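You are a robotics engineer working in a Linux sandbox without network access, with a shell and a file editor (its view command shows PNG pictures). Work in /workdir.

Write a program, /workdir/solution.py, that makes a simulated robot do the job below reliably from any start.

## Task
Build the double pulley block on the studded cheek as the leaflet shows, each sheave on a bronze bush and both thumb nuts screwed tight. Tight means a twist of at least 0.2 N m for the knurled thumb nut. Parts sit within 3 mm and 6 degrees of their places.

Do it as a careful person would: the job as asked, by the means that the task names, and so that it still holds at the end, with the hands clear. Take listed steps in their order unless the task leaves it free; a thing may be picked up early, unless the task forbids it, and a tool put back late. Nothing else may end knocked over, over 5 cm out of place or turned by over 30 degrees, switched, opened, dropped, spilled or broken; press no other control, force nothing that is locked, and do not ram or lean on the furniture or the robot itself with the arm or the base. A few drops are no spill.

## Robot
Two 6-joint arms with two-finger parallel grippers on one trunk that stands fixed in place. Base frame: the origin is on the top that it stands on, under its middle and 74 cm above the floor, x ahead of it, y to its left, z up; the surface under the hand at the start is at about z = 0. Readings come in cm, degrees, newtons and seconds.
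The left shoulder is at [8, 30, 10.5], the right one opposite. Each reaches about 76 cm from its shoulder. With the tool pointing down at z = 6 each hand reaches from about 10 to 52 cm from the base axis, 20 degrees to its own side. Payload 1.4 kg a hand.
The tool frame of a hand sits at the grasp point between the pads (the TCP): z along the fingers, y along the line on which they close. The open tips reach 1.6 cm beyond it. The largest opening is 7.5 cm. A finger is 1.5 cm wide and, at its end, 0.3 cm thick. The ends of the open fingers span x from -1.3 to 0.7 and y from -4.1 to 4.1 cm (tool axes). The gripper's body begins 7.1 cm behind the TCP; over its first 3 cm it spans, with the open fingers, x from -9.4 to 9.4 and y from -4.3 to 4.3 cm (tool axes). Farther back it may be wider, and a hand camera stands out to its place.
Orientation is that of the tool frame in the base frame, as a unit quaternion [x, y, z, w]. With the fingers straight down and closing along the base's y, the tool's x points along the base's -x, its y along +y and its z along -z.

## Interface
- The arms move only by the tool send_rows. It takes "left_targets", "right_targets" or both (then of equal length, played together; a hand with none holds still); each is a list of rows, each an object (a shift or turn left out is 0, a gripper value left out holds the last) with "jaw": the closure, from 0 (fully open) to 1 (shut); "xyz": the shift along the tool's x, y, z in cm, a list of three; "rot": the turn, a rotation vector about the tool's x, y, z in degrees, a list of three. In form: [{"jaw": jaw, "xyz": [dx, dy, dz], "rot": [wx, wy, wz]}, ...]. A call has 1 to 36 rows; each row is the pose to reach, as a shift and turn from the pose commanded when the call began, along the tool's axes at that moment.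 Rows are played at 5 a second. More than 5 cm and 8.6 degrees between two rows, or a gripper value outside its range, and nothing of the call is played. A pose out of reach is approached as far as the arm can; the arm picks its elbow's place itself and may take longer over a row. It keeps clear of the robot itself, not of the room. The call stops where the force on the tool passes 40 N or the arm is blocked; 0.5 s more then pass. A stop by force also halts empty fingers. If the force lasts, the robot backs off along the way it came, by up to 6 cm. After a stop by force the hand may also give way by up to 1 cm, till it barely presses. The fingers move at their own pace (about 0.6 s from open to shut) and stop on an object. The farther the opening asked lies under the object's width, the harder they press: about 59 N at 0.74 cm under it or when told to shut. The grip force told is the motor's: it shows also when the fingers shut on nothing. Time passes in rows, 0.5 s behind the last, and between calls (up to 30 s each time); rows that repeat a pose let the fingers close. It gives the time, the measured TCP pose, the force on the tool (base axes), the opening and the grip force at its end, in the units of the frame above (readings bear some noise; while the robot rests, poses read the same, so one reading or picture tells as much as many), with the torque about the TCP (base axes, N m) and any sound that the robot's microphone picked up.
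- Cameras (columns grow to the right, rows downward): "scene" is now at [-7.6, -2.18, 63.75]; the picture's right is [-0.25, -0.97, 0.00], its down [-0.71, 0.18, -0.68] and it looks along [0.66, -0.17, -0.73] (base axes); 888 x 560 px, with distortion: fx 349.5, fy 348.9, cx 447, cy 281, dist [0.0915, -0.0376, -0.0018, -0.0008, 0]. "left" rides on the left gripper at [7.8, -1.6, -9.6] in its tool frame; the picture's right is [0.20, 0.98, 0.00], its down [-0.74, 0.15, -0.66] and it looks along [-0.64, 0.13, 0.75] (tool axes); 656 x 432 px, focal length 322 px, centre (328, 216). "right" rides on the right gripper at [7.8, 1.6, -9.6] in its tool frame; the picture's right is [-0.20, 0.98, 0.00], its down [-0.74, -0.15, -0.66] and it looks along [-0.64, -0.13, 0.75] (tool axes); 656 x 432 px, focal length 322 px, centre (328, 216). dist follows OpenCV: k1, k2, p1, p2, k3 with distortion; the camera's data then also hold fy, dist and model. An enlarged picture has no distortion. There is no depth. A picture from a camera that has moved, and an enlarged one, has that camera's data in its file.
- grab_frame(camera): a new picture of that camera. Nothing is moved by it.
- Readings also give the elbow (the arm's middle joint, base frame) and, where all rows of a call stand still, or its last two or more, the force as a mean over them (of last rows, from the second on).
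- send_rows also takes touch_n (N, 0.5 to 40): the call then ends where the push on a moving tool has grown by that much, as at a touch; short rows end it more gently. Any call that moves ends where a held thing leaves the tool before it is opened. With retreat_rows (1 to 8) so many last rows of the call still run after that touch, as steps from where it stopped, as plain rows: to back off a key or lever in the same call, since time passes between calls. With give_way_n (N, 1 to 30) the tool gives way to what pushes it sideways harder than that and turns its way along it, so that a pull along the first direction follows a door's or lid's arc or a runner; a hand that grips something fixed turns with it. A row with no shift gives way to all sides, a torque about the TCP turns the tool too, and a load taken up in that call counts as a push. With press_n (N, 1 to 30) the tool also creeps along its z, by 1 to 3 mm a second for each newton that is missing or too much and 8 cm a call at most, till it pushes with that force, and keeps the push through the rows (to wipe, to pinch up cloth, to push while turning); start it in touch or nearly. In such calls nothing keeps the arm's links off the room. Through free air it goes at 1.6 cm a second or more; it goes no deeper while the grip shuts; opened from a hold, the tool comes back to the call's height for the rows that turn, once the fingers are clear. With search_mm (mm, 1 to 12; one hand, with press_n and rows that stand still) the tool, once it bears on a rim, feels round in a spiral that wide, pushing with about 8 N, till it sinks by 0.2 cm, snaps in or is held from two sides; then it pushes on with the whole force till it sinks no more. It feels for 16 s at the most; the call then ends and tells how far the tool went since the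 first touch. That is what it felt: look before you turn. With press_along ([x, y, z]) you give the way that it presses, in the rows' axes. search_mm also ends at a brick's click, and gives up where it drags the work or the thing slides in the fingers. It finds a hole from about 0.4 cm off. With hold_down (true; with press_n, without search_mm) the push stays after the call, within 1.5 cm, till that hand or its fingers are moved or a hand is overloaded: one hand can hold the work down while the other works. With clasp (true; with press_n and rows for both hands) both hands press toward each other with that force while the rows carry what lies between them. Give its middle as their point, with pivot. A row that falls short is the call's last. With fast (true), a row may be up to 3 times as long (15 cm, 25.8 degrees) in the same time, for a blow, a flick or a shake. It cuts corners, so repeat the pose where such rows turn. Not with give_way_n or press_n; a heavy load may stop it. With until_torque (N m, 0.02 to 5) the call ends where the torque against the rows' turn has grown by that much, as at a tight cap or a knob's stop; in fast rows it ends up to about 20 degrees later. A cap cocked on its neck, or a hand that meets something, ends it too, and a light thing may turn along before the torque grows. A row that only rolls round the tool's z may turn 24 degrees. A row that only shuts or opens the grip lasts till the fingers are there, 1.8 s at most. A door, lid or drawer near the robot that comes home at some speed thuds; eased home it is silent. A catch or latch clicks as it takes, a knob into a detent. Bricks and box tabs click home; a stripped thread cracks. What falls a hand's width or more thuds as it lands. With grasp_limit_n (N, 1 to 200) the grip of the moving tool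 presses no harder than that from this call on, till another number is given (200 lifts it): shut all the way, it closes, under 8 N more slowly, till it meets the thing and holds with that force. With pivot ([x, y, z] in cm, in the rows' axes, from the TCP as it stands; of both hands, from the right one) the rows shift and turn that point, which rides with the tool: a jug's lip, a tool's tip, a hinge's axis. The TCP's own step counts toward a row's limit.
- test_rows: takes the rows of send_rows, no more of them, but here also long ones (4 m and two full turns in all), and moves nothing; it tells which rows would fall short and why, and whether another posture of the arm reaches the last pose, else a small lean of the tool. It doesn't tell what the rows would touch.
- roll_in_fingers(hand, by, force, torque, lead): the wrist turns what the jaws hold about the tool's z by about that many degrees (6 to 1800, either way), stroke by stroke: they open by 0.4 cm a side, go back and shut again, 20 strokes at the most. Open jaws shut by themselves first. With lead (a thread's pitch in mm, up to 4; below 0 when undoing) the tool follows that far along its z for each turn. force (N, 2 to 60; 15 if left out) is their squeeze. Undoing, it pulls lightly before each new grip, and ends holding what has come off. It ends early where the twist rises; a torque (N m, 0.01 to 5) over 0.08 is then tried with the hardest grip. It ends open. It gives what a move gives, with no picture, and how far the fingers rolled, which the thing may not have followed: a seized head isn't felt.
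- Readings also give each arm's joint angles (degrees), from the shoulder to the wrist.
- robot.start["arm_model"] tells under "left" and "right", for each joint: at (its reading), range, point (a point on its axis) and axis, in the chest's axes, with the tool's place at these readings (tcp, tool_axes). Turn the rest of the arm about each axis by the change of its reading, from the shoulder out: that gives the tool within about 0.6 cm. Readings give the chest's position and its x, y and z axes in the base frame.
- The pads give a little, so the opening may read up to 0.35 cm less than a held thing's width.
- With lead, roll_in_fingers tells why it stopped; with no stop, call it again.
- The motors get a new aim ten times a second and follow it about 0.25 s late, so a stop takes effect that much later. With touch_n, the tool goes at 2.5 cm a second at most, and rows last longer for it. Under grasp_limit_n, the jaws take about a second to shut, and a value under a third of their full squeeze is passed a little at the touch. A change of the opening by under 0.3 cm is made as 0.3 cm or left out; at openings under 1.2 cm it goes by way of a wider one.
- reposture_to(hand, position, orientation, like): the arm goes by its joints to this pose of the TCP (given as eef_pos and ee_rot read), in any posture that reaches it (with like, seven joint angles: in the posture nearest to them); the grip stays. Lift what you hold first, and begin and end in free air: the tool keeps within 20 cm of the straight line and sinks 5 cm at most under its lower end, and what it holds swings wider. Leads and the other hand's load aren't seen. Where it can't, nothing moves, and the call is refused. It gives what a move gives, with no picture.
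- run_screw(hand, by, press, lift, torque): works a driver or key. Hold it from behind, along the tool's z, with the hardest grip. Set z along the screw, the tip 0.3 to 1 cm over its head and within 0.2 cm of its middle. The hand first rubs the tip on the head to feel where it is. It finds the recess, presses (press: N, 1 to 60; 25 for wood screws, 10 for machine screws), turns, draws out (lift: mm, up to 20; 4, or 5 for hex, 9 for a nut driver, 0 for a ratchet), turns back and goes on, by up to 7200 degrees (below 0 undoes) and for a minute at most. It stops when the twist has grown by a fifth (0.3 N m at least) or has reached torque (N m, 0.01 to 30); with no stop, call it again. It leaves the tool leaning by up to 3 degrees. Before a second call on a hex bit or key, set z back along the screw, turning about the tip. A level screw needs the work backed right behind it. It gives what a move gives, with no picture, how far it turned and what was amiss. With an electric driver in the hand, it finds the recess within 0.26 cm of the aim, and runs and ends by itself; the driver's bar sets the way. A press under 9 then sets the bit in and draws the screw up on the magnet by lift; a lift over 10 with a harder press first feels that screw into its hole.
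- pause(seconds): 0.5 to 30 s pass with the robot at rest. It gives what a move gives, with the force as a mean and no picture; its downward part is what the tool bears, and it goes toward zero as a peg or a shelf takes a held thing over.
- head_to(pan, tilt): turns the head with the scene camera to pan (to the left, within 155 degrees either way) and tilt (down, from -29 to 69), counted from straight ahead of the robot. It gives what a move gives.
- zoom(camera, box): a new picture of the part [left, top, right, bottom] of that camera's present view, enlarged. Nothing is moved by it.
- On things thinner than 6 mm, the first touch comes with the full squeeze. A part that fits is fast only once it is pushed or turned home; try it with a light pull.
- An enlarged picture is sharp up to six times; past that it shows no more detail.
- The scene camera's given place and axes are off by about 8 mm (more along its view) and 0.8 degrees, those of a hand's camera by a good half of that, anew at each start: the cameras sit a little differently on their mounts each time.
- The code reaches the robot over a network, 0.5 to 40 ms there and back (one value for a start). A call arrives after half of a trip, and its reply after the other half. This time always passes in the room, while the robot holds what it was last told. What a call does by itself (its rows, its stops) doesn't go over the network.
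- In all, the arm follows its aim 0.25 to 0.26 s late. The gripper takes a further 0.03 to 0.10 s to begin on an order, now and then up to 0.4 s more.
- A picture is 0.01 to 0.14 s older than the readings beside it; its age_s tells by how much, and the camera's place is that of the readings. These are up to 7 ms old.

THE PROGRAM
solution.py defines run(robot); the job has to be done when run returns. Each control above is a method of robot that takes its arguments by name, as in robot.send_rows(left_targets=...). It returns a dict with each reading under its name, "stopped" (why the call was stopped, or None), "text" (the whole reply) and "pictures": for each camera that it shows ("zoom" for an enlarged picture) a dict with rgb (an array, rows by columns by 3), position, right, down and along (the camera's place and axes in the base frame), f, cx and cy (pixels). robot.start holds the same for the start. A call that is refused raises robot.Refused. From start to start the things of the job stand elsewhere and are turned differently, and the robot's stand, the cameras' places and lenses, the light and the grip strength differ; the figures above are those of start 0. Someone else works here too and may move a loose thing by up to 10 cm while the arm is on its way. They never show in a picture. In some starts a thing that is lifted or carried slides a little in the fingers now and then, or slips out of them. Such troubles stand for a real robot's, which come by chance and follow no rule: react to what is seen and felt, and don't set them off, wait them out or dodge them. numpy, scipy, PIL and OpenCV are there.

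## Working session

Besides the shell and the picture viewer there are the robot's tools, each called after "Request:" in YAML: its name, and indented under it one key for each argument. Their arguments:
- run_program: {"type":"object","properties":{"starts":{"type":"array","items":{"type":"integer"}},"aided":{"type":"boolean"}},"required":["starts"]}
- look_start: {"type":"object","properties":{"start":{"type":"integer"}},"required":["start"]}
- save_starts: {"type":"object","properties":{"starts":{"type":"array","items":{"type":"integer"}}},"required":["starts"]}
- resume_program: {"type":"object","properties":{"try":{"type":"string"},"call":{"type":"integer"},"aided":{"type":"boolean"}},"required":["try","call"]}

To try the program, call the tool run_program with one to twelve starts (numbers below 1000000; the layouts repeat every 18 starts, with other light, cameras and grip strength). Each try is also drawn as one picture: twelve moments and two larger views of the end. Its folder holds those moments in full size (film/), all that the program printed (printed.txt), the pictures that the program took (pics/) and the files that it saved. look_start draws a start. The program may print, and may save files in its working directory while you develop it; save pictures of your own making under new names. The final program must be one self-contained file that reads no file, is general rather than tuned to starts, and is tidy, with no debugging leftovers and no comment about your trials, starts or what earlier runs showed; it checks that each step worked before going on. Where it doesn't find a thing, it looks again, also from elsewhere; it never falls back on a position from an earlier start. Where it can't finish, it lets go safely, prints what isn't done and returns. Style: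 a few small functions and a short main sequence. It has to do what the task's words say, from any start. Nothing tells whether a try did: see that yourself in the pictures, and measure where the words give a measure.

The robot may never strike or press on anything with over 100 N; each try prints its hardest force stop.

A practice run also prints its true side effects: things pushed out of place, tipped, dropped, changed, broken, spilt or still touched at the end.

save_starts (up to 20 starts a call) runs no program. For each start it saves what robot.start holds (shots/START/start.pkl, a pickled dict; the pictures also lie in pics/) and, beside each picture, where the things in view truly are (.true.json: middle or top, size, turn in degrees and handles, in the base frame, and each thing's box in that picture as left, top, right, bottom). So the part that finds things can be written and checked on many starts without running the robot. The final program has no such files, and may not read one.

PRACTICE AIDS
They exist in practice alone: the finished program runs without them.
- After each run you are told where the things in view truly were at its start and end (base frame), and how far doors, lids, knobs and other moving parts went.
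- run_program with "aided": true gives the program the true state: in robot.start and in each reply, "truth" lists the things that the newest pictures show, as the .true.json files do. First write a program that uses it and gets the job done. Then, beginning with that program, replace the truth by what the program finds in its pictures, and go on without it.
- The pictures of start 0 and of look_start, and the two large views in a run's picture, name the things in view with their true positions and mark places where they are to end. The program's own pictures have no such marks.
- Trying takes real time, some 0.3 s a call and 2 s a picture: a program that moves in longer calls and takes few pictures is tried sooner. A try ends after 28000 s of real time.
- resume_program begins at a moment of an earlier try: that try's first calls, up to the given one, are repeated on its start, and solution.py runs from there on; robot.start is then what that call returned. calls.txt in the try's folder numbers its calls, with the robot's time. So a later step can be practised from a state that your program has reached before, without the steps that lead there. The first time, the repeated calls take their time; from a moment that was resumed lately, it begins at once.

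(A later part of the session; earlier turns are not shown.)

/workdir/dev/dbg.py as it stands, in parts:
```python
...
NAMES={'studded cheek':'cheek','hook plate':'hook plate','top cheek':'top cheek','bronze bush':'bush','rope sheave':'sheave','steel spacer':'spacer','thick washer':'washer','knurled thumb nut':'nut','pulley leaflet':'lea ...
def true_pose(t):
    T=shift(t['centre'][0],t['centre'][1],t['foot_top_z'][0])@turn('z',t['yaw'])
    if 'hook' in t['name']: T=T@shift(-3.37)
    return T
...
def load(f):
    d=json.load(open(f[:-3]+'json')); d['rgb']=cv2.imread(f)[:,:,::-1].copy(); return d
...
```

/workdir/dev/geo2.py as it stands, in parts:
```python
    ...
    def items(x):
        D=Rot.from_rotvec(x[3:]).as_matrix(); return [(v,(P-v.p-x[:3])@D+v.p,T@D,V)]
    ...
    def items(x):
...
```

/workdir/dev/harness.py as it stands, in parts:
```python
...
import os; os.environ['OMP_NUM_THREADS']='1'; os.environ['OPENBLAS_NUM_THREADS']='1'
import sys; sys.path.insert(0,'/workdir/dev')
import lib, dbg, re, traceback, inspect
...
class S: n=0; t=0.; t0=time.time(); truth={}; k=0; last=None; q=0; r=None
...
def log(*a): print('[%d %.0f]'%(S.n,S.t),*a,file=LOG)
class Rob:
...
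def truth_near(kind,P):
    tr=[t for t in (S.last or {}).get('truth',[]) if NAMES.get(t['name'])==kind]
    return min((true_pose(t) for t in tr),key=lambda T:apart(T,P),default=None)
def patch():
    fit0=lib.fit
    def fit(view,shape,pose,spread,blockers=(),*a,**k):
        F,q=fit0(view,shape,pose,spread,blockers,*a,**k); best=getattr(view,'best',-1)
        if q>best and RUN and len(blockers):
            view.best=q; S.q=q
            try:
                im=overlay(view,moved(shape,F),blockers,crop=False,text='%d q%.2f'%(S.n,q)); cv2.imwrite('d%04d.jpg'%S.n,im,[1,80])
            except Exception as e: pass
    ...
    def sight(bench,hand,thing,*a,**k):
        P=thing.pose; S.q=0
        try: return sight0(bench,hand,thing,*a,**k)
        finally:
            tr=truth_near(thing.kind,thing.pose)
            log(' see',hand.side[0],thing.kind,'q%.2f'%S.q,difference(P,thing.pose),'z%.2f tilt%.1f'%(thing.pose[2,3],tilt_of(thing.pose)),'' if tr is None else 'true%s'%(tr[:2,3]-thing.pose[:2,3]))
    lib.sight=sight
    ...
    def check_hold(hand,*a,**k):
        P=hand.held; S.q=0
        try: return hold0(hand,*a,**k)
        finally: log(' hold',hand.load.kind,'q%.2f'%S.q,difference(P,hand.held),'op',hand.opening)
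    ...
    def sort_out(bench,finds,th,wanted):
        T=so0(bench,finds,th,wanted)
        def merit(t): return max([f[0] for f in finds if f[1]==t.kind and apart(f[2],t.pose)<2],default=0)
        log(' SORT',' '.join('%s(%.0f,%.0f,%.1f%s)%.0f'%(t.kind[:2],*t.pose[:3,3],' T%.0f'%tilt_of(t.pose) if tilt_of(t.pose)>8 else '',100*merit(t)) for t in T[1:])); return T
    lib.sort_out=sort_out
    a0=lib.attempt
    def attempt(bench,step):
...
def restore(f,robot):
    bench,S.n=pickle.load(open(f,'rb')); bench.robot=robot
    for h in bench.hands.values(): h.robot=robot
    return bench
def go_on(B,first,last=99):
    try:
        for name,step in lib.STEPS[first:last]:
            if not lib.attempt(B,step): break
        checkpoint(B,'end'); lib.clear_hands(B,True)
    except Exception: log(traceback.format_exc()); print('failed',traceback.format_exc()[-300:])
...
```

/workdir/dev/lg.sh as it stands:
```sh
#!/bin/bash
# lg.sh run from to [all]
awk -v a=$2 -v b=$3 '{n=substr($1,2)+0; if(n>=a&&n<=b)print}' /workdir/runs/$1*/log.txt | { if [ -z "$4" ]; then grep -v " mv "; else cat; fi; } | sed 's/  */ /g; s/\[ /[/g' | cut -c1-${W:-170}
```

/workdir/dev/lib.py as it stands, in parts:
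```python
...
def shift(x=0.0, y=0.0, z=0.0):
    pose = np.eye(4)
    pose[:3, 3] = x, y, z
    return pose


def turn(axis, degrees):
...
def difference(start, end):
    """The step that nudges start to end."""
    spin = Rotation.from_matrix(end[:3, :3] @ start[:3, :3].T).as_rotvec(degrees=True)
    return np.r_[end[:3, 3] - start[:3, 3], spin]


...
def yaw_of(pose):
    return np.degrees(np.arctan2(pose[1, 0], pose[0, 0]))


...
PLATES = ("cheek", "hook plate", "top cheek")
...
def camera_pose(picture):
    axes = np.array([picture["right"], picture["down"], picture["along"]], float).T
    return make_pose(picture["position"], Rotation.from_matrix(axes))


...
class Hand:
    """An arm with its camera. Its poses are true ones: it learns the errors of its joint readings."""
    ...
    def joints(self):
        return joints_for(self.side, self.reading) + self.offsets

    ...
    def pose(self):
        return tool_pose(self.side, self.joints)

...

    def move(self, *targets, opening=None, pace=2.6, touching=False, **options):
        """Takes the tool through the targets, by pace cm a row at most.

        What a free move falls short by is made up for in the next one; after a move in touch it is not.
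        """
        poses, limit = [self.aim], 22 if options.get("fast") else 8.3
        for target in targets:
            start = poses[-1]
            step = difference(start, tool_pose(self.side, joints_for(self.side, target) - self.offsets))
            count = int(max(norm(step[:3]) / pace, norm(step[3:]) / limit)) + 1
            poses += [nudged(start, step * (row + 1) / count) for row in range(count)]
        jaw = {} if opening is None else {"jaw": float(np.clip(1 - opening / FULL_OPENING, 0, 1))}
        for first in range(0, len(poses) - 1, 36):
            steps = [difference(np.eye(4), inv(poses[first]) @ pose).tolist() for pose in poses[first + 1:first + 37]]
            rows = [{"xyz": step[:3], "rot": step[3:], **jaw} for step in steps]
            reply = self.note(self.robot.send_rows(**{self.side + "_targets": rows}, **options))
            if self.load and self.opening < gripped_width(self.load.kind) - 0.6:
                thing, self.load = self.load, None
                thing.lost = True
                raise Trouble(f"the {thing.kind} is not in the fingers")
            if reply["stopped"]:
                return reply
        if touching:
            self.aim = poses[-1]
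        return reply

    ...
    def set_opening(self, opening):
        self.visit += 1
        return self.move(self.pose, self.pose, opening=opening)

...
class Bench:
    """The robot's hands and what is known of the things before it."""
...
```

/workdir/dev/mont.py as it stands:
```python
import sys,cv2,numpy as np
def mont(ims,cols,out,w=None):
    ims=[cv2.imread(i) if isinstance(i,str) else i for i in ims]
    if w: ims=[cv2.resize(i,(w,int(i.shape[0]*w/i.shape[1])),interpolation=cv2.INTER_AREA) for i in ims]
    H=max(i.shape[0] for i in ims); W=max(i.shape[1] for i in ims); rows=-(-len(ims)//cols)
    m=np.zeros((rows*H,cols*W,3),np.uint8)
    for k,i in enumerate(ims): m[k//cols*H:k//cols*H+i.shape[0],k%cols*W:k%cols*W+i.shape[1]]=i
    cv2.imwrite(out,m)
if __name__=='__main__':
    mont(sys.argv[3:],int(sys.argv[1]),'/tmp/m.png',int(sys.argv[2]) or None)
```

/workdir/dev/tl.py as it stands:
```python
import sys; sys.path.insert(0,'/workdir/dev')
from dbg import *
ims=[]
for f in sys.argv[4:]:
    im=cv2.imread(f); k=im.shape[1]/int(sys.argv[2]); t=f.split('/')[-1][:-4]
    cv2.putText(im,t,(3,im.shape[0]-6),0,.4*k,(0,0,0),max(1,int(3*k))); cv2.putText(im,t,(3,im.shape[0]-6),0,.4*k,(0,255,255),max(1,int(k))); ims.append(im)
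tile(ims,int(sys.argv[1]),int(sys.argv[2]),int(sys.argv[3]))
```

View /tmp/m.png

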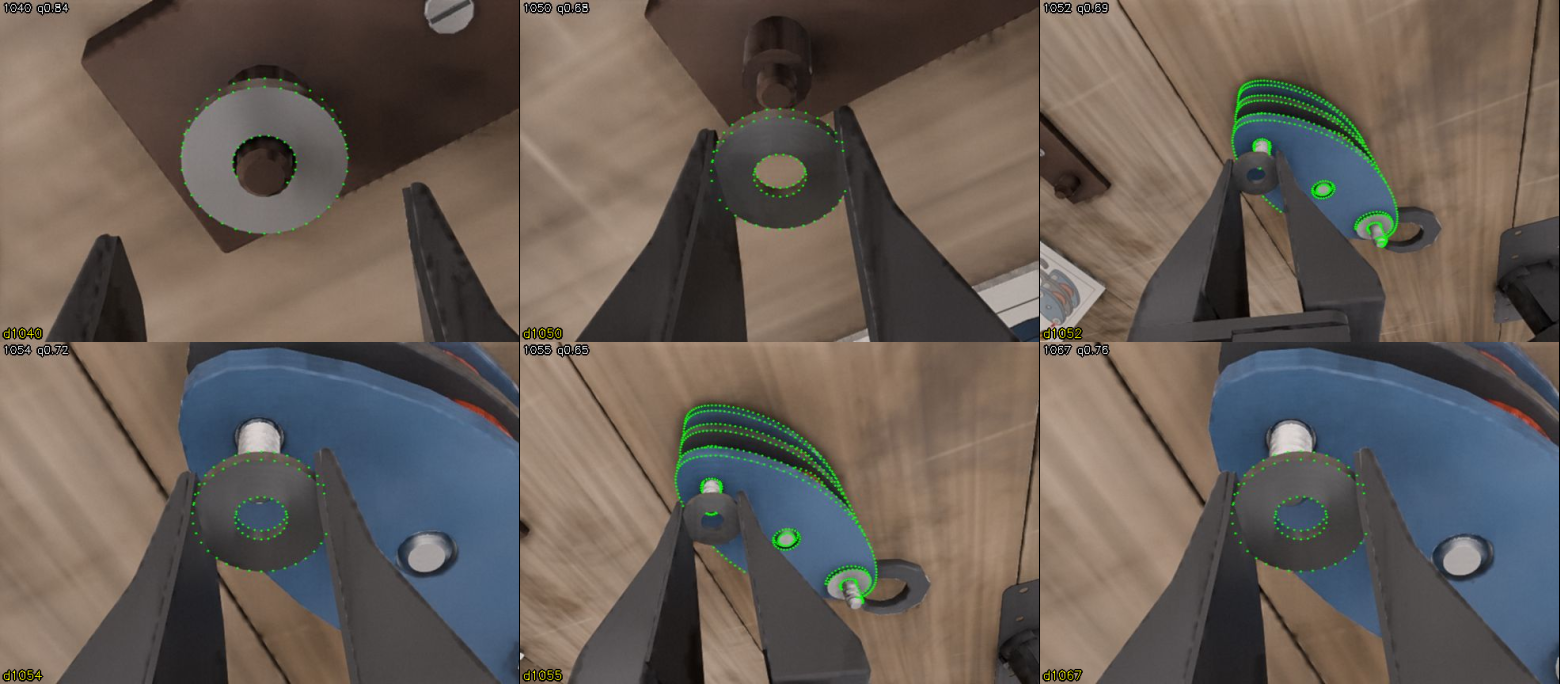

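```bash
cd /workdir; grep -n "def true_pose" -A14 dev/dbg.py; grep -n "NAMES" dev/dbg.py | head -3; python3 - <<'E'
import json,glob
f=sorted(glob.glob('/workdir/shots/*/pics/*scene*.true.json'))[0]
d=json.load(open(f)); print(f); print(json.dumps(d if isinstance(d,list) else d)[:700])
E
ls shots | tr '\n' ' '; dev/lg.sh 022 212 254 all | cut -c1-110 | grep -v settle
```

```text
7:def true_pose(t):
8-    T=shift(t['centre'][0],t['centre'][1],t['foot_top_z'][0])@turn('z',t['yaw'])
9-    if 'hook' in t['name']: T=T@shift(-3.37)
10-    return T
11-def true_things(s):
12-    from lay import layout
13-    return [(NAMES[t['name']],true_pose(t),t) for t in layout(s%18)]
14-def overlay(view,solids,blockers=(),k=1,crop=True,text=None,im=None,col=(0,255,0)):
15-    if im is None: im=cv2.resize(view.rgb[:,:,::-1],None,fx=k,fy=k,interpolation=cv2.INTER_CUBIC)
16-    P,_=outline(solids,view.eye,blockers); P=P[view.shows(P)]
17-    uv=(view.pixels(P)+.5)*k-.5
18-    for u in uv: cv2.circle(im,tuple(np.rint(u*16).astype(int).tolist()),13,col,-1,cv2.LINE_AA,4)
19-    if crop and len(uv):
20-        lo=np.maximum(uv.min(0)-25,0).astype(int); hi=(uv.max(0)+25).astype(int); im=im[lo[1]:hi[1],lo[0]:hi[0]].copy()
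21-    if text: cv2.putText(im,text,(3,14),cv2.FONT_HERSHEY_SIMPLEX,.45,(0,0,0),3); cv2.putText(im,text,(3,14),cv2.FONT_HERSHEY_SIMPLEX,.45,(255,255,255),1)
6:NAMES={'studded cheek':'cheek','hook plate':'hook plate','top cheek':'top cheek','bronze bush':'bush','rope sheave':'sheave','steel spacer':'spacer','thick washer':'washer','knurled thumb nut':'nut','pulley leaflet':'leaflet'}
13:    return [(NAMES[t['name']],true_pose(t),t) for t in layout(s%18)]
/workdir/shots/0/pics/000_scene.true.json
{"time_s": 0.0, "things": [{"name": "studded cheek", "centre": [29.1, -0.1, 3.9], "size": [12.8, 5.9, 7.7], "yaw": 178.0, "tilt": 0, "foot_top_z": [0.0, 7.7], "box": [376, 330, 407, 404]}, {"name": "hook plate", "centre": [31.5, -37.9, 2.2], "size": [19.7, 5.9, 0.8], "yaw": -90.0, "tilt": 0, "foot_top_z": [1.8, 2.6], "box": [519, 307, 583, 336]}, {"name": "top cheek", "centre": [40.7, -35.3, 2.2], "size": [12.8, 5.9, 0.8], "yaw": -90.0, "tilt": 0, "foot_top_z": [1.8, 2.6], "box": [507, 279, 560, 302]}, {"name": "bronze bush", "centre": [19.9, -7.0, 0.9], "size": [1.8, 1.7, 1.8], "yaw": 19.0, "tilt": 0, "foot_top_z": [0.0, 1.8], "box": [431, 400, 441, 414]}, {"name": "rope sheave", "centre": 
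0 1 10 11 12 13 14 15 16 17 2 3 4 5 6 7 8 9 [212 333] see r cheek q0.64 [-0.04 -0.29 0.06 0.31 0.16 -0.42] z0.12 tilt0.4 true[0.81 0.22]
[213 335] mv r 1 [25.64 4.75 9.93] miss [-0.06 0.11 -0.3 -0.82 -0.06 0.31] F [4.2, 6.8, -1.5] Mz 0.06 op 5.84 
[214 336] mv r 1 [25.67 4.62 10.21] miss [-0.03 -0.02 0.08 0.01 0.29 -0.04] F [1.4, 3.6, -2.2] Mz 0.02 op 5.84
[215 336] hold hook plate q0.68 [0.01 -0.01 0.05 0.45 -0.33 -0.29] op 5.84
[216 336] see r cheek q0.60 [0.18 -0.02 -0.01 0.23 -0.37 -0.28] z0.10 tilt0.8 true[0.63 0.25]
[217 339] mv r 1 [22.36 2.74 9.79] miss [0.13 -0.07 -0.03 0.05 0.07 -0.13] F [2.6, 3.9, -2.3] Mz 0.08 op 5.84 
[218 340] mv r 1 [22.05 2.79 9.48] miss [-0.19 -0.03 -0.14 -0.04 0.09 -0.13] F [2.9, 2.5, -3.0] Mz 0.03 op 5.8
[219 340] mv r 1 [22.19 2.75 9.51] miss [-0.04 -0.06 -0.11 -0.04 0.11 -0.13] F [-0.1, 0.2, -4.4] Mz 0.01 op 5.
[220 341] mv r 1 [22.16 2.81 9.57] miss [-0.07 -0. -0.05 0.06 0.04 0.38] F [-1.7, -4.0, -6.5] Mz 0.01 op 5.84 
[221 342] mv r 1 [22.38 2.9 9.92] miss [0.14 0.08 0.3 0.39 -0.27 -0.16] F [-2.3, -4.2, -5.1] Mz -0.01 op 5.84 
[222 343] mv r 1 [22.3 2.88 9.83] miss [0.07 0.06 0.21 0.24 -0.32 0. ] F [1.8, 1.3, -2.4] Mz -0.02 op 5.84 set
[223 344] mv r 1 [22.22 2.88 9.11] miss [-0.03 0.06 0.69 0.7 -0.45 0.07] F [0.7, -0.2, 0.9] Mz 0.04 op 5.84 th
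[224 346] mv r 10 [22.3 2.85 9.13] miss [0.05 0.03 0.71 0.76 -0.34 -0.08] F [-1.8, -2.9, -2.5] Mz 0.02 op 5.84
[225 349] mv r 11 [22.28 2.86 9.13] miss [0.03 0.04 0.71 0.86 -0.4 0.01] F [-0.7, -2.2, -1.5] Mz 0.01 op 5.84 
[226 350] mv r 1 [22.18 2.7 10.28] miss [-0.05 -0.12 0.26 0.31 0.04 0.01] F [-2.5, -6.1, -6.9] Mz 0.03 op 5.84
[227 351] mv r 1 [25.72 4.73 9.87] miss [-0.1 0.16 -0.29 -0.02 -0.09 0.02] F [-3.0, -7.1, -6.7] Mz -0.02 op 5.
[228 352] mv r 1 [25.76 4.52 10.05] miss [-0.07 -0.05 -0.11 -0.33 0.09 0.05] F [-0.4, -1.6, -4.8] Mz -0.02 op 
[229 352] hold hook plate q0.69 [0.01 0. -0.01 0.1 0.23 -0.04] op 5.84
[230 352] see r cheek q0.66 [-0.06 -0.02 -0.04 -0.1 0.32 -0.05] z0.07 tilt0.5 true[0.69 0.27]
[231 354] mv r 1 [22.47 2.73 9.68] miss [0.24 -0.09 -0.1 -0.43 0.1 0.19] F [3.3, 5.9, -1.8] Mz 0.05 op 5.84 th
[232 355] mv r 1 [22.28 2.85 9.63] miss [0.05 0.03 0.05 0.04 -0.05 -0.26] F [1.7, 4.1, -3.5] Mz 0.05 op 5.84 s
[233 356] mv r 1 [22.28 2.81 9.6 ] miss [0.05 -0.01 0.02 0.04 -0.05 -0. ] F [2.2, 2.8, -2.1] Mz -0.01 op 5.84 
[234 357] mv r 1 [22.18 2.81 9.58] miss [-0.05 -0.01 -0. -0.06 -0. 0.01] F [0.3, 1.9, -3.4] Mz 0.02 op 5.84 se
[235 357] mv r 1 [22.22 2.79 9.58] miss [-0.01 -0.03 -0. -0.06 0. 0.01] F [0.7, 1.8, -4.1] Mz 0.01 op 5.84 set
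[236 358] mv r 1 [22.24 2.86 9.14] miss [0.01 0.04 0.76 0.34 -0.22 -0.03] F [3.5, 5.9, 3.1] Mz 0.0 op 5.84 thr
[237 361] mv r 10 [22.26 2.82 9.12] miss [0.02 -0.01 0.74 0.94 -0.56 -0.07] F [-1.0, 0.4, -1.3] Mz -0.06 op 5.
[238 364] mv r 11 [22.2 2.85 9.12] miss [-0.03 0.02 0.74 1.09 -0.52 -0.08] F [-0.3, -2.5, -2.3] Mz 0.02 op 5.8
[239 364] mv r 1 [22.27 2.8 10.38] miss [0.05 -0.02 0.4 0.89 -0.4 -0.06] F [1.1, 1.7, -3.0] Mz -0.01 op 5.84 s
[240 365] mv r 1 [22.24 2.82 9.82] miss [0.02 -0. -0.16 -0.01 0.11 -0.25] F [-4.9, -9.1, -8.5] Mz -0.01 op 5.8
[241 366] mv r 1 [25.68 4.73 10.06] miss [-0.14 0.16 -0.03 -0.32 0.23 0.29] F [-2.2, -4.8, -6.1] Mz -0.04 op 5
[242 367] mv r 1 [25.78 4.67 10.05] miss [-0.05 0.1 -0.04 -0.23 0.19 0.18] F [1.0, 2.3, -2.6] Mz -0.01 op 5.84
[243 367] hold hook plate q0.66 [-0. -0. 0.01 0.23 0.35 0.02] op 5.84
[244 367] see r cheek q0.62 [0. 0.01 0.05 -0.15 -0.02 -0.21] z0.12 tilt0.4 true[0.69 0.25]
[245 370] mv r 1 [22.42 2.69 9.61] miss [0.18 -0.16 -0.23 -0.15 -0.27 0.05] F [3.4, 5.1, -3.6] Mz 0.1 op 5.84 
[246 371] mv r 1 [22.24 2.75 9.64] miss [0. -0.1 0. -0.11 0.24 0.16] F [-1.0, -2.6, -5.7] Mz -0.04 op 5.84 set
[247 372] mv r 1 [22.22 2.8 9.68] miss [-0.02 -0.04 0.04 -0.07 0.07 -0.36] F [-2.3, -6.9, -7.4] Mz 0.05 op 5.8
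[248 373] mv r 1 [22.25 2.82 9.66] miss [0.01 -0.02 0.02 0.08 0.12 -0.11] F [-0.7, 0.5, -4.7] Mz 0.02 op 5.84 
[249 374] mv r 1 [22.25 3.1 8.79] miss [0. 0.26 0.35 0.75 -0.13 -0.06] F [1.4, 0.9, -2.7] Mz 0.0 op 5.84 threa
[250 376] mv r 1 [22.3 3.11 4.75] miss [0.02 0.26 0.13 1.05 -0.3 0.17] F [0.9, 1.2, -1.6] Mz -0.03 op 5.84 thr
[251 377] mv r 2 [22.31 3.06 4.91] miss [0.01 -0.05 0.17 -0.21 -0.15 0.01] F [-0.5, 0.0, -1.0] Mz 0.0 op 6.64 
[252 378] mv r 1 [22.29 3.03 10.66] miss [-0.02 -0.03 -0.03 0. -0. -0. ] F [-0.3, -1.1, -2.0] Mz 0.01 op 6.64 
[253 378] see r cheek q0.69 [-0.2 0.01 -0.08 -0.67 0.43 0.29] z0.04 tilt0.6 true[0.88 0.25]
[254 378] seat hook plate q0.74 dz -0.11
[254 378] CHECKPOINT 8 real 363 cpu 92 [-0. 0.6 0.3 1.6 -0.2 -3.3] [0. 0.3 0.2 3. -3.5 -4.9]
[254 378] STEP 8 putting on a bush
[254 378] grasp bush left [42.61 10.28 0. ] tilt0 lean0
```

```bash
cd /workdir; ls runs/022_start12/pics | wc -l; ls runs/022_start12/pics | sed -n '200,212p'; ls runs/022_start12 | grep -v "^d[0-9]" | tr '\n' ' '; sed -n 400,404p runs/022_start12/calls.txt; f=$(ls runs/022_start12/pics/*.json | sed -n 200p); cat $f | head -c 900
```

```text
1548
1081_zoom.png
1082_zoom.json
1082_zoom.png
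1085_zoom.json
1085_zoom.png
1090_zoom.json
1090_zoom.png
1100_zoom.json
1100_zoom.png
1102_zoom.json
1102_zoom.png
1104_zoom.json
1104_zoom.png
calls.txt cp_0.pkl cp_1.pkl cp_10.pkl cp_11.pkl cp_12.pkl cp_13.pkl cp_14.pkl cp_15.pkl cp_16.pkl cp_17.pkl cp_18.pkl cp_2.pkl cp_3.pkl cp_4.pkl cp_5.pkl cp_6.pkl cp_7.pkl cp_8.pkl cp_9.pkl film film.png log.txt pics printed.txt solution.py 400 581.6 s zoom
401 583.9 s send_rows
402 583.9 s zoom
403 584.2 s zoom
404 587.4 s send_rows
{"position": [-8.26, -1.76, 62.75], "right": [-0.2209, -0.9753, 0.0], "down": [-0.7884, 0.1786, -0.5887], "along": [0.5742, -0.1301, -0.8083], "f": 1410.1, "cx": 273.8, "cy": 216.8, "age_s": 0.037}
```

```bash
cd /workdir; python3 - <<'E'
s=open('dev/harness.py').read()
s=s.replace("""'' if tr is None else 'true%s'%(tr[:2,3]-thing.pose[:2,3]))""","""'' if tr is None else 'true%s'%(tr[:2,3]-thing.pose[:2,3]),rel(hand,thing))""")
s=s.replace("def patch():","""def rel(hand,thing):
    if not hand.load or thing.kind!='cheek' or hand.load is thing: return ''
    L=hand.pose@hand.held; tb=truth_near('cheek',thing.pose); 
    tr=[true_pose(t) for t in (S.last or {}).get('truth',[]) if NAMES.get(t['name'])==hand.load.kind]
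    if tb is None or not tr: return ''
    tl=max(tr,key=lambda T:T[2,3])
    if (tb[:3,0]@thing.pose[:3,0])<0: tb=tb@turn('z',180)
    B=shift(*thing.pose[:3,3])@turn('z',yaw_of(thing.pose))
    e=(inv(tb)@tl)[:3,3]-(inv(B)@L)[:3,3]
    e=hand.pose[:3,:3].T@B[:3,:3]@e
    dy=((yaw_of(inv(tb)@tl)-yaw_of(inv(B)@L))+90)%180-90
    return 'REL %s %s %.2f %.2f %.2f%s'%(hand.side[0],hand.load.kind.replace(' ','_'),*e,' yaw %.1f'%dy if hand.load.kind in PLATES else '')
def patch():""")
s=s.replace("""        log(' SORT',' '.join(""","""        txt=(' '.join(""").replace("""for t in T[1:])); return T""","""for t in T[1:]))
        if txt!=getattr(S,'sort',''): log(' SORT',txt)
        S.sort=txt; return T""")
open('dev/harness.py','w').write(s)
E
cat > solution.py <<'E'
import sys; sys.path.insert(0,'/workdir/dev')
from harness import *
def run(robot):
    patch(); robot=Rob(robot); B=restore('/workdir/runs/022_start12/cp_7.pkl',robot)
    m0=lib.Hand.move
    def move(self,*t,**k):
        r=m0(self,*t,**k)
        if k.get('touching') and len(t)==1 and self.load:
            bl=B.block; P=bl.pose; H=self.held
            lib.check_hold(self); 
            try: lib.sight(B,self,bl,0)
            except Trouble: pass
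            log('CONTACT',(inv(bl.pose)@self.pose@self.held)[:3,3],yaw_of(inv(bl.pose)@self.pose@self.held),[(t['name'][:6],t['centre'],t['yaw'],t['tilt']) for t in S.last['truth'] if 'hook' in t['name'] or 'stud' in t['name']])
            bl.pose=P; self.held=H
        return r
    lib.Hand.move=move
    go_on(B,7,8)
E
```

```text
(no output)
```

Request:
resume_program:
  try: "022_start12"
  call: 194
  aided: true

```text
start 12: the program ran to its end; ended at 374 s after 49 calls; force stops 0; side effects: none; picture: runs/023_start12/film.png
truly, at the start (base frame, cm): studded cheek middle [27.3, 5.2, 3.9], turned -105.0 degrees; hook plate middle [26.5, -32.9, 2.2], turned -90.0 degrees; top cheek middle [35.7, -30.3, 2.2], turned -90.0 degrees; bronze bush middle [15.4, 1.0, 0.9], turned 27.0 degrees; rope sheave middle [15.0, 23.5, 0.8], turned -111.0 degrees; steel spacer middle [28.9, -13.8, 0.9], turned -135.0 degrees; steel spacer middle [38.6, 10.5, 0.9], turned -12.0 degrees; bronze bush middle [45.1, 12.0, 0.9], turned 137.0 degrees; rope sheave middle [31.1, 31.8, 0.8], turned 172.0 degrees; steel spacer middle [26.1, -8.1, 0.9], turned 87.0 degrees; steel spacer middle [45.9, -12.8, 0.9], turned -34.0 degrees; thick washer middle [41.5, -2.0, 2.3], turned -90.0 degrees; thick washer middle [41.5, -8.0, 2.3], turned -90.0 degrees; knurled thumb nut middle [18.4, -12.5, 0.6], turned 111.0 degrees; knurled thumb nut middle [13.7, -11.2, 0.6], turned -177.0 degrees; pulley leaflet middle [60.2, -9.8, 13.3], turned -90.0 degrees
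truly, at the end (base frame, cm): studded cheek middle [23.0, 3.1, 3.9], turned -63.0 degrees; hook plate middle [21.4, 6.1, 3.0], turned 117.0 degrees; top cheek middle [35.7, -30.3, 2.2], turned -90.0 degrees; rope sheave middle [23.0, 3.1, 1.6], turned -174.0 degrees; steel spacer middle [28.9, -13.8, 0.9], turned -135.0 degrees; steel spacer middle [25.1, -1.1, 1.7], turned -39.0 degrees; bronze bush middle [45.1, 12.0, 0.9], turned 137.0 degrees; rope sheave middle [31.1, 31.8, 0.8], turned 172.0 degrees; steel spacer middle [45.9, -12.8, 0.9], turned -34.0 degrees; thick washer middle [41.5, -2.0, 2.3], turned -90.0 degrees; thick washer middle [41.5, -8.0, 2.3], turned -90.0 degrees; knurled thumb nut middle [18.4, -12.5, 0.6], turned 111.0 degrees; knurled thumb nut middle [13.7, -11.2, 0.6], turned -177.0 degrees
```

```bash
cd /workdir; W=230 dev/lg.sh 023 209 260 all | grep -v settle | cut -c1-200
```

```text
[209 332] mv r 36 [26.14 4.68 9.87] miss [0.42 -0.29 -0.25 -1.28 -0.68 -0.29] F [-1.3, -3.5, -3.8] Mz -0.03 op 5.84 move
[210 333] mv r 1 [25.75 5.04 9.89] miss [0.03 0.07 -0.24 -0.5 0.19 -0.01] F [-1.2, -4.1, -5.8] Mz 0.04 op 5.84 move
[211 333] see r cheek q0.63 [-0.06 -0.21 0.08 0.41 0.13 -0.7 ] z0.13 tilt0.4 true[0.83 0.15] REL r hook_plate 0.00 -0.02 0.23 yaw -0.7
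[212 335] mv r 1 [25.55 4.67 10.05] miss [-0.15 0.03 -0.15 -0.27 -0.14 0.6 ] F [-1.7, -5.6, -6.8] Mz 0.11 op 5.84 move
[213 336] mv r 1 [25.62 4.63 10.09] miss [-0.08 -0.01 -0.01 -0.11 0.19 0.19] F [-4.0, -8.4, -7.7] Mz 0.08 op 5.84 move
[214 336] hold hook plate q0.69 [-0. -0.01 0.06 0.8 -0.37 -0.29] op 5.84
[215 336] see r cheek q0.63 [0.22 -0.06 -0.02 0.18 -0.39 -0.12] z0.10 tilt0.9 true[0.62 0.21] REL r hook_plate -0.03 -0.10 -0.06 yaw -0.3
[216 339] mv r 1 [22.46 2.85 9.96] miss [0.19 0.07 0.17 0.32 0.01 -0.35] F [2.9, 4.0, -2.4] Mz 0.05 op 5.84 move
[217 340] mv r 1 [22.29 2.76 9.61] miss [0.02 -0.03 0.02 0.33 -0. -0.35] F [0.8, 0.4, -3.4] Mz 0.1 op 5.84 move
[218 341] mv r 1 [22.28 2.73 9.09] miss [-0.02 -0.06 0.7 0.16 -0.31 -0.09] F [1.8, 4.7, 3.7] Mz -0.02 op 5.84 move
[219 341] hold hook plate q0.63 [-0.01 -0. -0. -0.51 -0.28 0.23] op 5.84
[220 341] see r cheek q0.56 [-0.29 0.07 0.01 -0.21 0.53 0.31] z0.11 tilt0.3 true[0.91 0.14] REL r hook_plate -0.02 0.10 -0.07 yaw -0.3
[220 341] CONTACT [-0.34 0.17 7.53] -0.7024720081501691 [('studde', [23.0, 3.1, 3.9], -63.0, 0), ('hook p', [21.4, 5.7, 8.1], 116.0, 1)]
[221 344] mv r 10 [22.26 2.7 9.1 ] miss [-0.04 -0.09 0.71 0.64 -0.55 -0.21] F [-0.1, 0.2, -1.1] Mz 0.04 op 5.84 move
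[222 347] mv r 11 [22.27 2.75 9.09] miss [-0.03 -0.04 0.7 0.68 -0.71 -0.22] F [-0.3, -2.9, -1.9] Mz 0.02 op 5.84 move
[223 348] mv r 1 [22.24 2.64 10.28] miss [-0.03 -0.14 0.3 0.48 -0.6 -0.15] F [-1.4, -4.5, -6.2] Mz -0.03 op 5.84 move
[224 348] mv r 1 [22.18 2.77 9.78] miss [-0.09 -0.01 -0.21 -0.5 0.48 0.2 ] F [-2.0, -3.8, -6.2] Mz -0.06 op 5.84 move
[225 349] mv r 1 [25.79 4.74 10.25] miss [-0.08 0.21 0.13 0.13 -0.05 0.24] F [-4.7, -9.1, -7.5] Mz -0.04 op 5.84 move
[226 350] mv r 1 [25.89 4.63 10.12] miss [0.02 0.1 0.01 0.07 -0.14 -0.01] F [2.4, 4.8, -0.3] Mz 0.09 op 5.84 move
[227 350] hold hook plate q0.69 [-0.01 0. 0. 0.27 -0.11 -0.01] op 5.84
[228 350] see r cheek q0.65 [-0.12 -0.03 -0.07 -0.24 0.33 -0.48] z0.04 tilt0.5 true[0.74 0.25] REL r hook_plate -0.01 -0.00 -0.01 yaw -0.4
[229 354] mv r 1 [22.37 2.62 9.47] miss [0.16 -0.17 -0.26 -0.33 0.04 0.05] F [0.7, -1.8, -5.0] Mz 0.05 op 5.84 move
[230 354] mv r 1 [22.2 2.67 9.43] miss [-0.02 -0.12 -0.09 -0.37 0.18 0.06] F [-0.8, -2.1, -5.8] Mz 0.05 op 5.84 move
[231 355] mv r 1 [22.25 2.77 9.52] miss [0.03 -0.02 -0. -0.07 0.01 -0.22] F [0.3, -1.0, -4.3] Mz 0.04 op 5.84 move
[232 356] mv r 1 [22.28 3.05 8.63] miss [0.05 0.26 0.31 0.79 -0.35 -0.19] F [4.6, 8.2, -1.7] Mz 0.0 op 5.84 move
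[233 356] hold hook plate q0.68 [-0.01 -0.01 0.02 -0.3 -0.05 0.08] op 5.84
[234 356] see r cheek q0.65 [-0.18 0.11 0.04 0.01 0.13 0.08] z0.08 tilt0.3 true[0.91 0.13] REL r hook_plate -0.02 -0.02 -0.09 yaw -0.5
[234 356] CONTACT [-0.03 0.02 7.01] -0.48140370048520964 [('studde', [23.0, 3.1, 3.9], -63.0, 0), ('hook p', [21.5, 6.1, 7.5], 116.0, 1)]
[235 359] mv r 1 [22.34 3.01 4.94] miss [0.08 0.21 0.41 0.63 -0.08 -0.07] F [0.5, 0.5, -3.2] Mz -0.03 op 5.84 move
[236 360] mv r 1 [22.36 2.96 4.55] miss [0.1 0.16 0.01 0.37 -0.07 0.1 ] F [-2.6, -4.8, -4.9] Mz -0.01 op 5.84 move
[237 361] mv r 2 [22.33 3.01 4.65] miss [-0.03 0.05 0.1 0.01 -0. 0.1 ] F [0.2, 0.1, -0.8] Mz -0.01 op 6.64 move
[238 362] mv r 1 [22.29 3.05 10.71] miss [-0.04 0.04 0.01 0.26 -0.01 0.08] F [-0.8, -1.3, -2.2] Mz 0.02 op 6.64 move
[239 362] see r cheek q0.70 [-0.2 -0.03 0.06 -0.79 0.55 0.15] z0.09 tilt0.7 true[0.93 0.27] 
[240 362] seat hook plate q0.73 dz -0.09
[240 362] CHECKPOINT end real 194 cpu 12 [-0. 0.6 0.3 1.6 -0.2 -3.3] [0. 0.3 0.2 2.9 -3.5 -5.4]
[242 373] mv r 34 [11.98 -40.08 11.73] miss [0.17 -0.01 0.19 -0.03 -0.5 0.18] F [1.4, -0.7, 2.1] Mz 0.05 op 6.64 move
[243 374] mv l 2 [11.62 39.99 11.66] miss [-0.06 -0.08 -0. 0.36 -0.21 0.57] F [-0.6, 1.1, 0.9] Mz -0.05 op 3.59 move
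```

```bash
cd /workdir; cat > dev/t19.py <<'E'
import sys; sys.path.insert(0,'/workdir/dev')
from harness import *
import json,glob
B,n=pickle.load(open('runs/023_start12/cp_end.pkl','rb')); h=B.hands['right']
for f in sorted(glob.glob('runs/023_start12/pics/*zoom.json')):
    d=json.load(open(f)); h.reading=camera_pose(d)@inv(h.told_mount); print(f[-13:],h.pose[:3,3],h.joints.round(2),d['age_s'])
print(h.told_mount, h.mount)
E
OMP_NUM_THREADS=1 python3 dev/t19.py | tail -24
```

```text
223_zoom.json [24.98 -2.97 10.26] [ 50.48  15.62  91.08 -13.09  -6.26 -92.24] 0.021
227_zoom.json [ 26.76 -28.19   5.87] [ -2.36 -12.59 130.11 -27.82  -5.89 -87.26] 0.041
229_zoom.json [ 25.36 -29.67   5.6 ] [ -6.51 -15.45 132.82 -27.7   -6.31 -84.38] 0.029
231_zoom.json [ 25.37 -29.93   5.76] [ -6.98 -16.09 132.85 -27.67  -6.66 -84.34] 0.013
239_zoom.json [ 25.17 -29.99   5.64] [ -7.47 -16.28 133.29 -27.82  -6.35 -83.61] 0.027
242_zoom.json [25.47  4.82  9.83] [ 64.16  32.05  68.77 -13.93   3.9   52.32] 0.039
245_zoom.json [25.39  4.39 10.07] [ 63.75  30.2   70.99 -15.06   4.43  52.15] 0.014
246_zoom.json [25.43  4.39 10.1 ] [ 63.68  30.16  70.99 -15.09   4.48  52.17] 0.034
251_zoom.json [22.04  2.49  9.09] [ 67.19  22.67  84.31 -21.07   3.77  48.34] 0.044
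252_zoom.json [22.03  2.49  9.1 ] [ 67.2   22.65  84.31 -21.07   3.77  48.33] 0.038
259_zoom.json [25.66  4.41 10.11] [ 63.55  30.77  70.07 -14.54   4.08  52.1 ] 0.03
260_zoom.json [25.63  4.4  10.09] [ 63.55  30.78  70.09 -14.5    4.16  52.19] 0.037
265_zoom.json [22.06  2.87  8.63] [ 67.21  23.65  83.93 -21.61   4.1   47.99] 0.03
266_zoom.json [22.06  2.86  8.58] [ 67.18  23.7   83.98 -21.64   4.15  48.01] 0.017
272_zoom.json [22.1   2.88 10.72] [ 67.11  23.72  79.09 -16.61   4.34  48.73] 0.034
273_zoom.json [22.1   2.88 10.72] [ 67.11  23.69  79.12 -16.66   4.33  48.73] 0.038
[[-0.21 -0.74 -0.64  7.85]
 [ 0.98 -0.16 -0.14  1.46]
 [ 0.   -0.66  0.75 -9.59]
 [ 0.    0.    0.    1.  ]] [[ -0.2   -0.74  -0.64   7.75]
 [  0.98  -0.15  -0.14   1.77]
 [  0.01  -0.66   0.75 -10.07]
 [  0.     0.     0.     1.  ]]
```

```bash
cd /workdir; cat > solution.py <<'E'
import sys; sys.path.insert(0,'/workdir/dev')
from harness import *
def run(robot):
    robot=Rob(robot); B=lib.Bench(robot); h=B.hands['right']
    log('told',h.told_mount[:3,3], robot.start['right_eef_pos'],robot.start['right_ee_rot'],{k:v for k,v in h.lens.items() if k!='rgb'})
    def test(tag):
        R=h.reading
        for name,k in (('zoom',dict(box=[200,100,400,230])),('grab_frame',{})):
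            r=getattr(robot,name)(camera='right',**k); p=list(r['pictures'].values())[0]
            M=inv(R)@camera_pose(p); log(tag,name,difference(h.told_mount,M),[k for k in r if k not in('text','pictures')] if tag=='start' else '')
    test('start')
    P=h.pose
    for i,T in enumerate([shift(-10,0,0)@P, shift(-10,15,3)@P@turn('z',60),shift(-10,15,3)@P@turn('z',-60),shift(-15,30,3)@P]):
        h.move(T); test(i)
        h.set_opening(3 if i%2 else 7); test('%d op'%i)
E
```

```text
(no output)
```

Request:
run_program:
  starts: [12]
  aided: true

```text
start 12: the program ran to its end; ended at 15 s after 26 calls; force stops 0; side effects: none; picture: runs/024_start12/film.png
truly, at the start (base frame, cm): studded cheek middle [27.3, 5.2, 3.9], turned -105.0 degrees; hook plate middle [26.5, -32.9, 2.2], turned -90.0 degrees; top cheek middle [35.7, -30.3, 2.2], turned -90.0 degrees; bronze bush middle [15.4, 1.0, 0.9], turned 27.0 degrees; rope sheave middle [15.0, 23.5, 0.8], turned -111.0 degrees; steel spacer middle [28.9, -13.8, 0.9], turned -135.0 degrees; steel spacer middle [38.6, 10.5, 0.9], turned -12.0 degrees; bronze bush middle [45.1, 12.0, 0.9], turned 137.0 degrees; rope sheave middle [31.1, 31.8, 0.8], turned 172.0 degrees; steel spacer middle [26.1, -8.1, 0.9], turned 87.0 degrees; steel spacer middle [45.9, -12.8, 0.9], turned -34.0 degrees; thick washer middle [41.5, -2.0, 2.3], turned -90.0 degrees; thick washer middle [41.5, -8.0, 2.3], turned -90.0 degrees; knurled thumb nut middle [18.4, -12.5, 0.6], turned 111.0 degrees; knurled thumb nut middle [13.7, -11.2, 0.6], turned -177.0 degrees; pulley leaflet middle [60.2, -9.8, 13.3], turned -90.0 degrees
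truly, at the end (base frame, cm): studded cheek middle [27.3, 5.2, 3.9], turned -105.0 degrees; hook plate middle [26.5, -32.9, 2.2], turned -90.0 degrees; top cheek middle [35.7, -30.3, 2.2], turned -90.0 degrees; bronze bush middle [15.4, 1.0, 0.9], turned 27.0 degrees; rope sheave middle [15.0, 23.5, 0.8], turned -111.0 degrees; steel spacer middle [28.9, -13.8, 0.9], turned -135.0 degrees; steel spacer middle [38.6, 10.5, 0.9], turned -12.0 degrees; bronze bush middle [45.1, 12.0, 0.9], turned 137.0 degrees; rope sheave middle [31.1, 31.8, 0.8], turned 172.0 degrees; steel spacer middle [26.1, -8.1, 0.9], turned 87.0 degrees; steel spacer middle [45.9, -12.8, 0.9], turned -34.0 degrees; thick washer middle [41.5, -2.0, 2.3], turned -90.0 degrees; thick washer middle [41.5, -8.0, 2.3], turned -90.0 degrees; knurled thumb nut middle [18.4, -12.5, 0.6], turned 111.0 degrees; knurled thumb nut middle [13.7, -11.2, 0.6], turned -177.0 degrees; pulley leaflet middle [60.2, -9.8, 13.3], turned -90.0 degrees
```

```bash
cd /workdir; cut -c1-330 runs/024_start12/log.txt
```

```text
[0 0] told [ 7.85  1.46 -9.59] [39.84, -29.7, 12.16] [-0.008, 1.0, 0.003, -0.009] {'position': array([ 32.14, -28.42,  21.9 ]), 'right': array([0.19, 0.98, 0.  ]), 'down': array([ 0.75, -0.15,  0.64]), 'along': array([ 0.63, -0.12, -0.77]), 'f': 321.5, 'cx': 328.0, 'cy': 216.0, 'age_s': 0.013}
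[1 0] start zoom [-0.01  0.02  0.01 -0.01 -0.02 -0.03] ['stopped', '3.28 times; it has an f, cx and cy of its own', 'truth']
[2 0] start grab_frame [-0.01  0.02  0.01 -0.01 -0.02 -0.03] ['stopped', 'taken', 'truth']
[4 2] 0 zoom [ 0.03  0.01 -0.01 -0.02  0.   -0.07] 
[5 2] 0 grab_frame [ 0.03  0.01 -0.01 -0.02  0.01 -0.08] 
[7 3] 0 op zoom [ 0.04  0.02 -0.01 -0.01 -0.02 -0.03] 
[8 3] 0 op grab_frame [ 0.04  0.02 -0.01 -0.01 -0.02 -0.03] 
[10 5] 1 zoom [-0.1   0.04 -0.02  0.06  0.   -0.05] 
[11 5] 1 grab_frame [-0.1   0.04 -0.02  0.04  0.01 -0.05] 
[13 6] 1 op zoom [-0.14  0.03 -0.02 -0.01 -0.01 -0.01] 
[14 6] 1 op grab_frame [-0.14  0.03 -0.02 -0.01 -0.01 -0.01] 
[16 10] 2 zoom [ 0.12  0.18  0.01 -0.02  0.05  0.03] 
[17 10] 2 grab_frame [ 0.11  0.2   0.01 -0.02  0.06 -0.  ] 
[19 11] 2 op zoom [ 0.14  0.15  0.    0.08 -0.06 -0.01] 
[20 11] 2 op grab_frame [ 0.14  0.15  0.    0.08 -0.06 -0.02] 
[22 13] 3 zoom [ 0.03  0.01  0.01  0.02 -0.09 -0.05] 
[23 13] 3 grab_frame [ 0.01  0.03  0.01  0.   -0.1  -0.05] 
[25 15] 3 op zoom [ 0.02  0.01 -0.03 -0.03 -0.07 -0.11] 
[26 15] 3 op grab_frame [ 0.02  0.01 -0.03 -0.03 -0.07 -0.11] 
```

```bash
cd /workdir; python3 dev/tl.py 2 656 432 runs/023_start12/d0220.jpg runs/023_start12/d0234.jpg
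```

```text
(no output)
```

View /tmp/m.png

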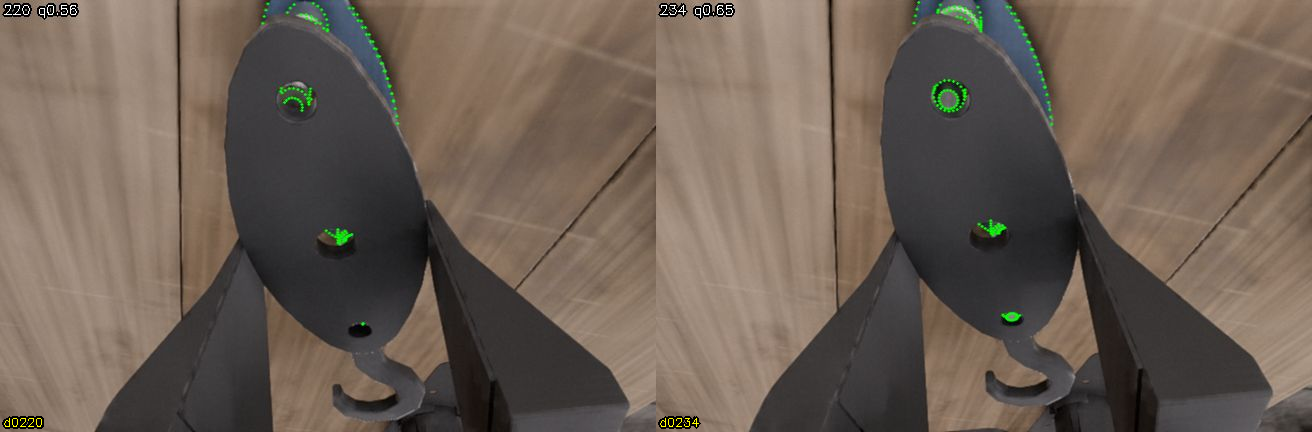

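```bash
cd /workdir; cat dev/t17.py; ls runs/*/survey.pkl; cat dev/lay.py | head -20
```

```text
# offline survey on saved pictures
from harness import *
import glob
patch(); log=lambda *a:0; import harness; harness.log=log; HM=[]; h0=lib.hook_mismatch
def hm(v,p):
    x=h0(v,p)
    if not HM or HM[-1]!=x: HM.append(x)
    return x
lib.hook_mismatch=hm
class FH:
    load=None; solids=[]
for f in sorted(glob.glob('runs/02[01]*'+(sys.argv[1:]+[''])[0]+'/survey.pkl')):
    s=int(re.search(r'start(\d+)',f).group(1)); d=pickle.load(open(f,'rb')); T=fake_things(s); t0=time.time()
    B=Bench.__new__(Bench); B.things=[Thing('pole',np.eye(4))]; B.hands={'left':FH()}; B.refuted=[]; B.scene_error=np.eye(4)
    B.things.append(find_leaflet(View(d['whole'],camera_pose(d['whole']))))
    lib.bench_views=lambda *a:[(c*[1,1,0],10,View(p,camera_pose(p))) for c,p in d['tiles']]
    lib.outlooks=lambda b,m:[lib.bench_views()]; lib.survey(B); out=[]
    for t in T:
        n=min(B.all(t.kind),key=lambda o:apart(o.pose,t.pose),default=None)
        if n is None or apart(n.pose,t.pose)>3.5: out.append(t.kind+':MISS'); continue
        e=difference(t.pose,n.pose); out.append('%s%.1f,%.1f'%(t.kind[:2],*e[:2])+(' z%.1f'%e[2] if abs(e[2])>.2 else '')+(' r%s'%e[3:].round() if norm(e[3:5])>5 or t.kind in('hook plate','leaflet') else ''))
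    print(s,' | '.join(out),'%.0fs'%(time.time()-t0),flush=True)
    print('   hook',np.round(HM,1)); HM.clear()
runs/020_start14/survey.pkl
runs/021_start19/survey.pkl
runs/021_start20/survey.pkl
runs/021_start21/survey.pkl
runs/021_start26/survey.pkl
runs/021_start27/survey.pkl
runs/021_start35/survey.pkl
import json,pickle,numpy as np
def layout(s):
    t={}
    for c in ('scene','left','right'):
        for x in json.load(open(f'/workdir/shots/{s}/pics/000_{c}.true.json'))['things']:
            t[(x['name'],tuple(x['centre']))]=x
    return [x for k,x in sorted(t.items())]
if __name__=='__main__':
  for s in range(18):
    L=layout(s); out=[]
    ch=[x for x in L if x['name']=='studded cheek'][0]
    lf=[x for x in L if 'leaflet' in x['name']][0]
    a=np.radians(lf['yaw']); u=np.array([np.cos(a),np.sin(a)]); n=np.array([-u[1],u[0]])
    for x in L:
        c=np.array(x['centre'][:2]); dl=np.hypot(*(c-[6,30])); dr=np.hypot(*(c-[6,-30]))
        if 'leaflet' in x['name']: continue
        e=c-lf['centre'][:2]; lu,ln=e@u,e@n
        dleaf=np.hypot(max(abs(lu)-21,0),max(abs(ln)-9.6,0))
        near=min(np.hypot(*(c-y['centre'][:2])) for y in L if y is not x and 'leaflet' not in y['name'])
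        fl=[]
```

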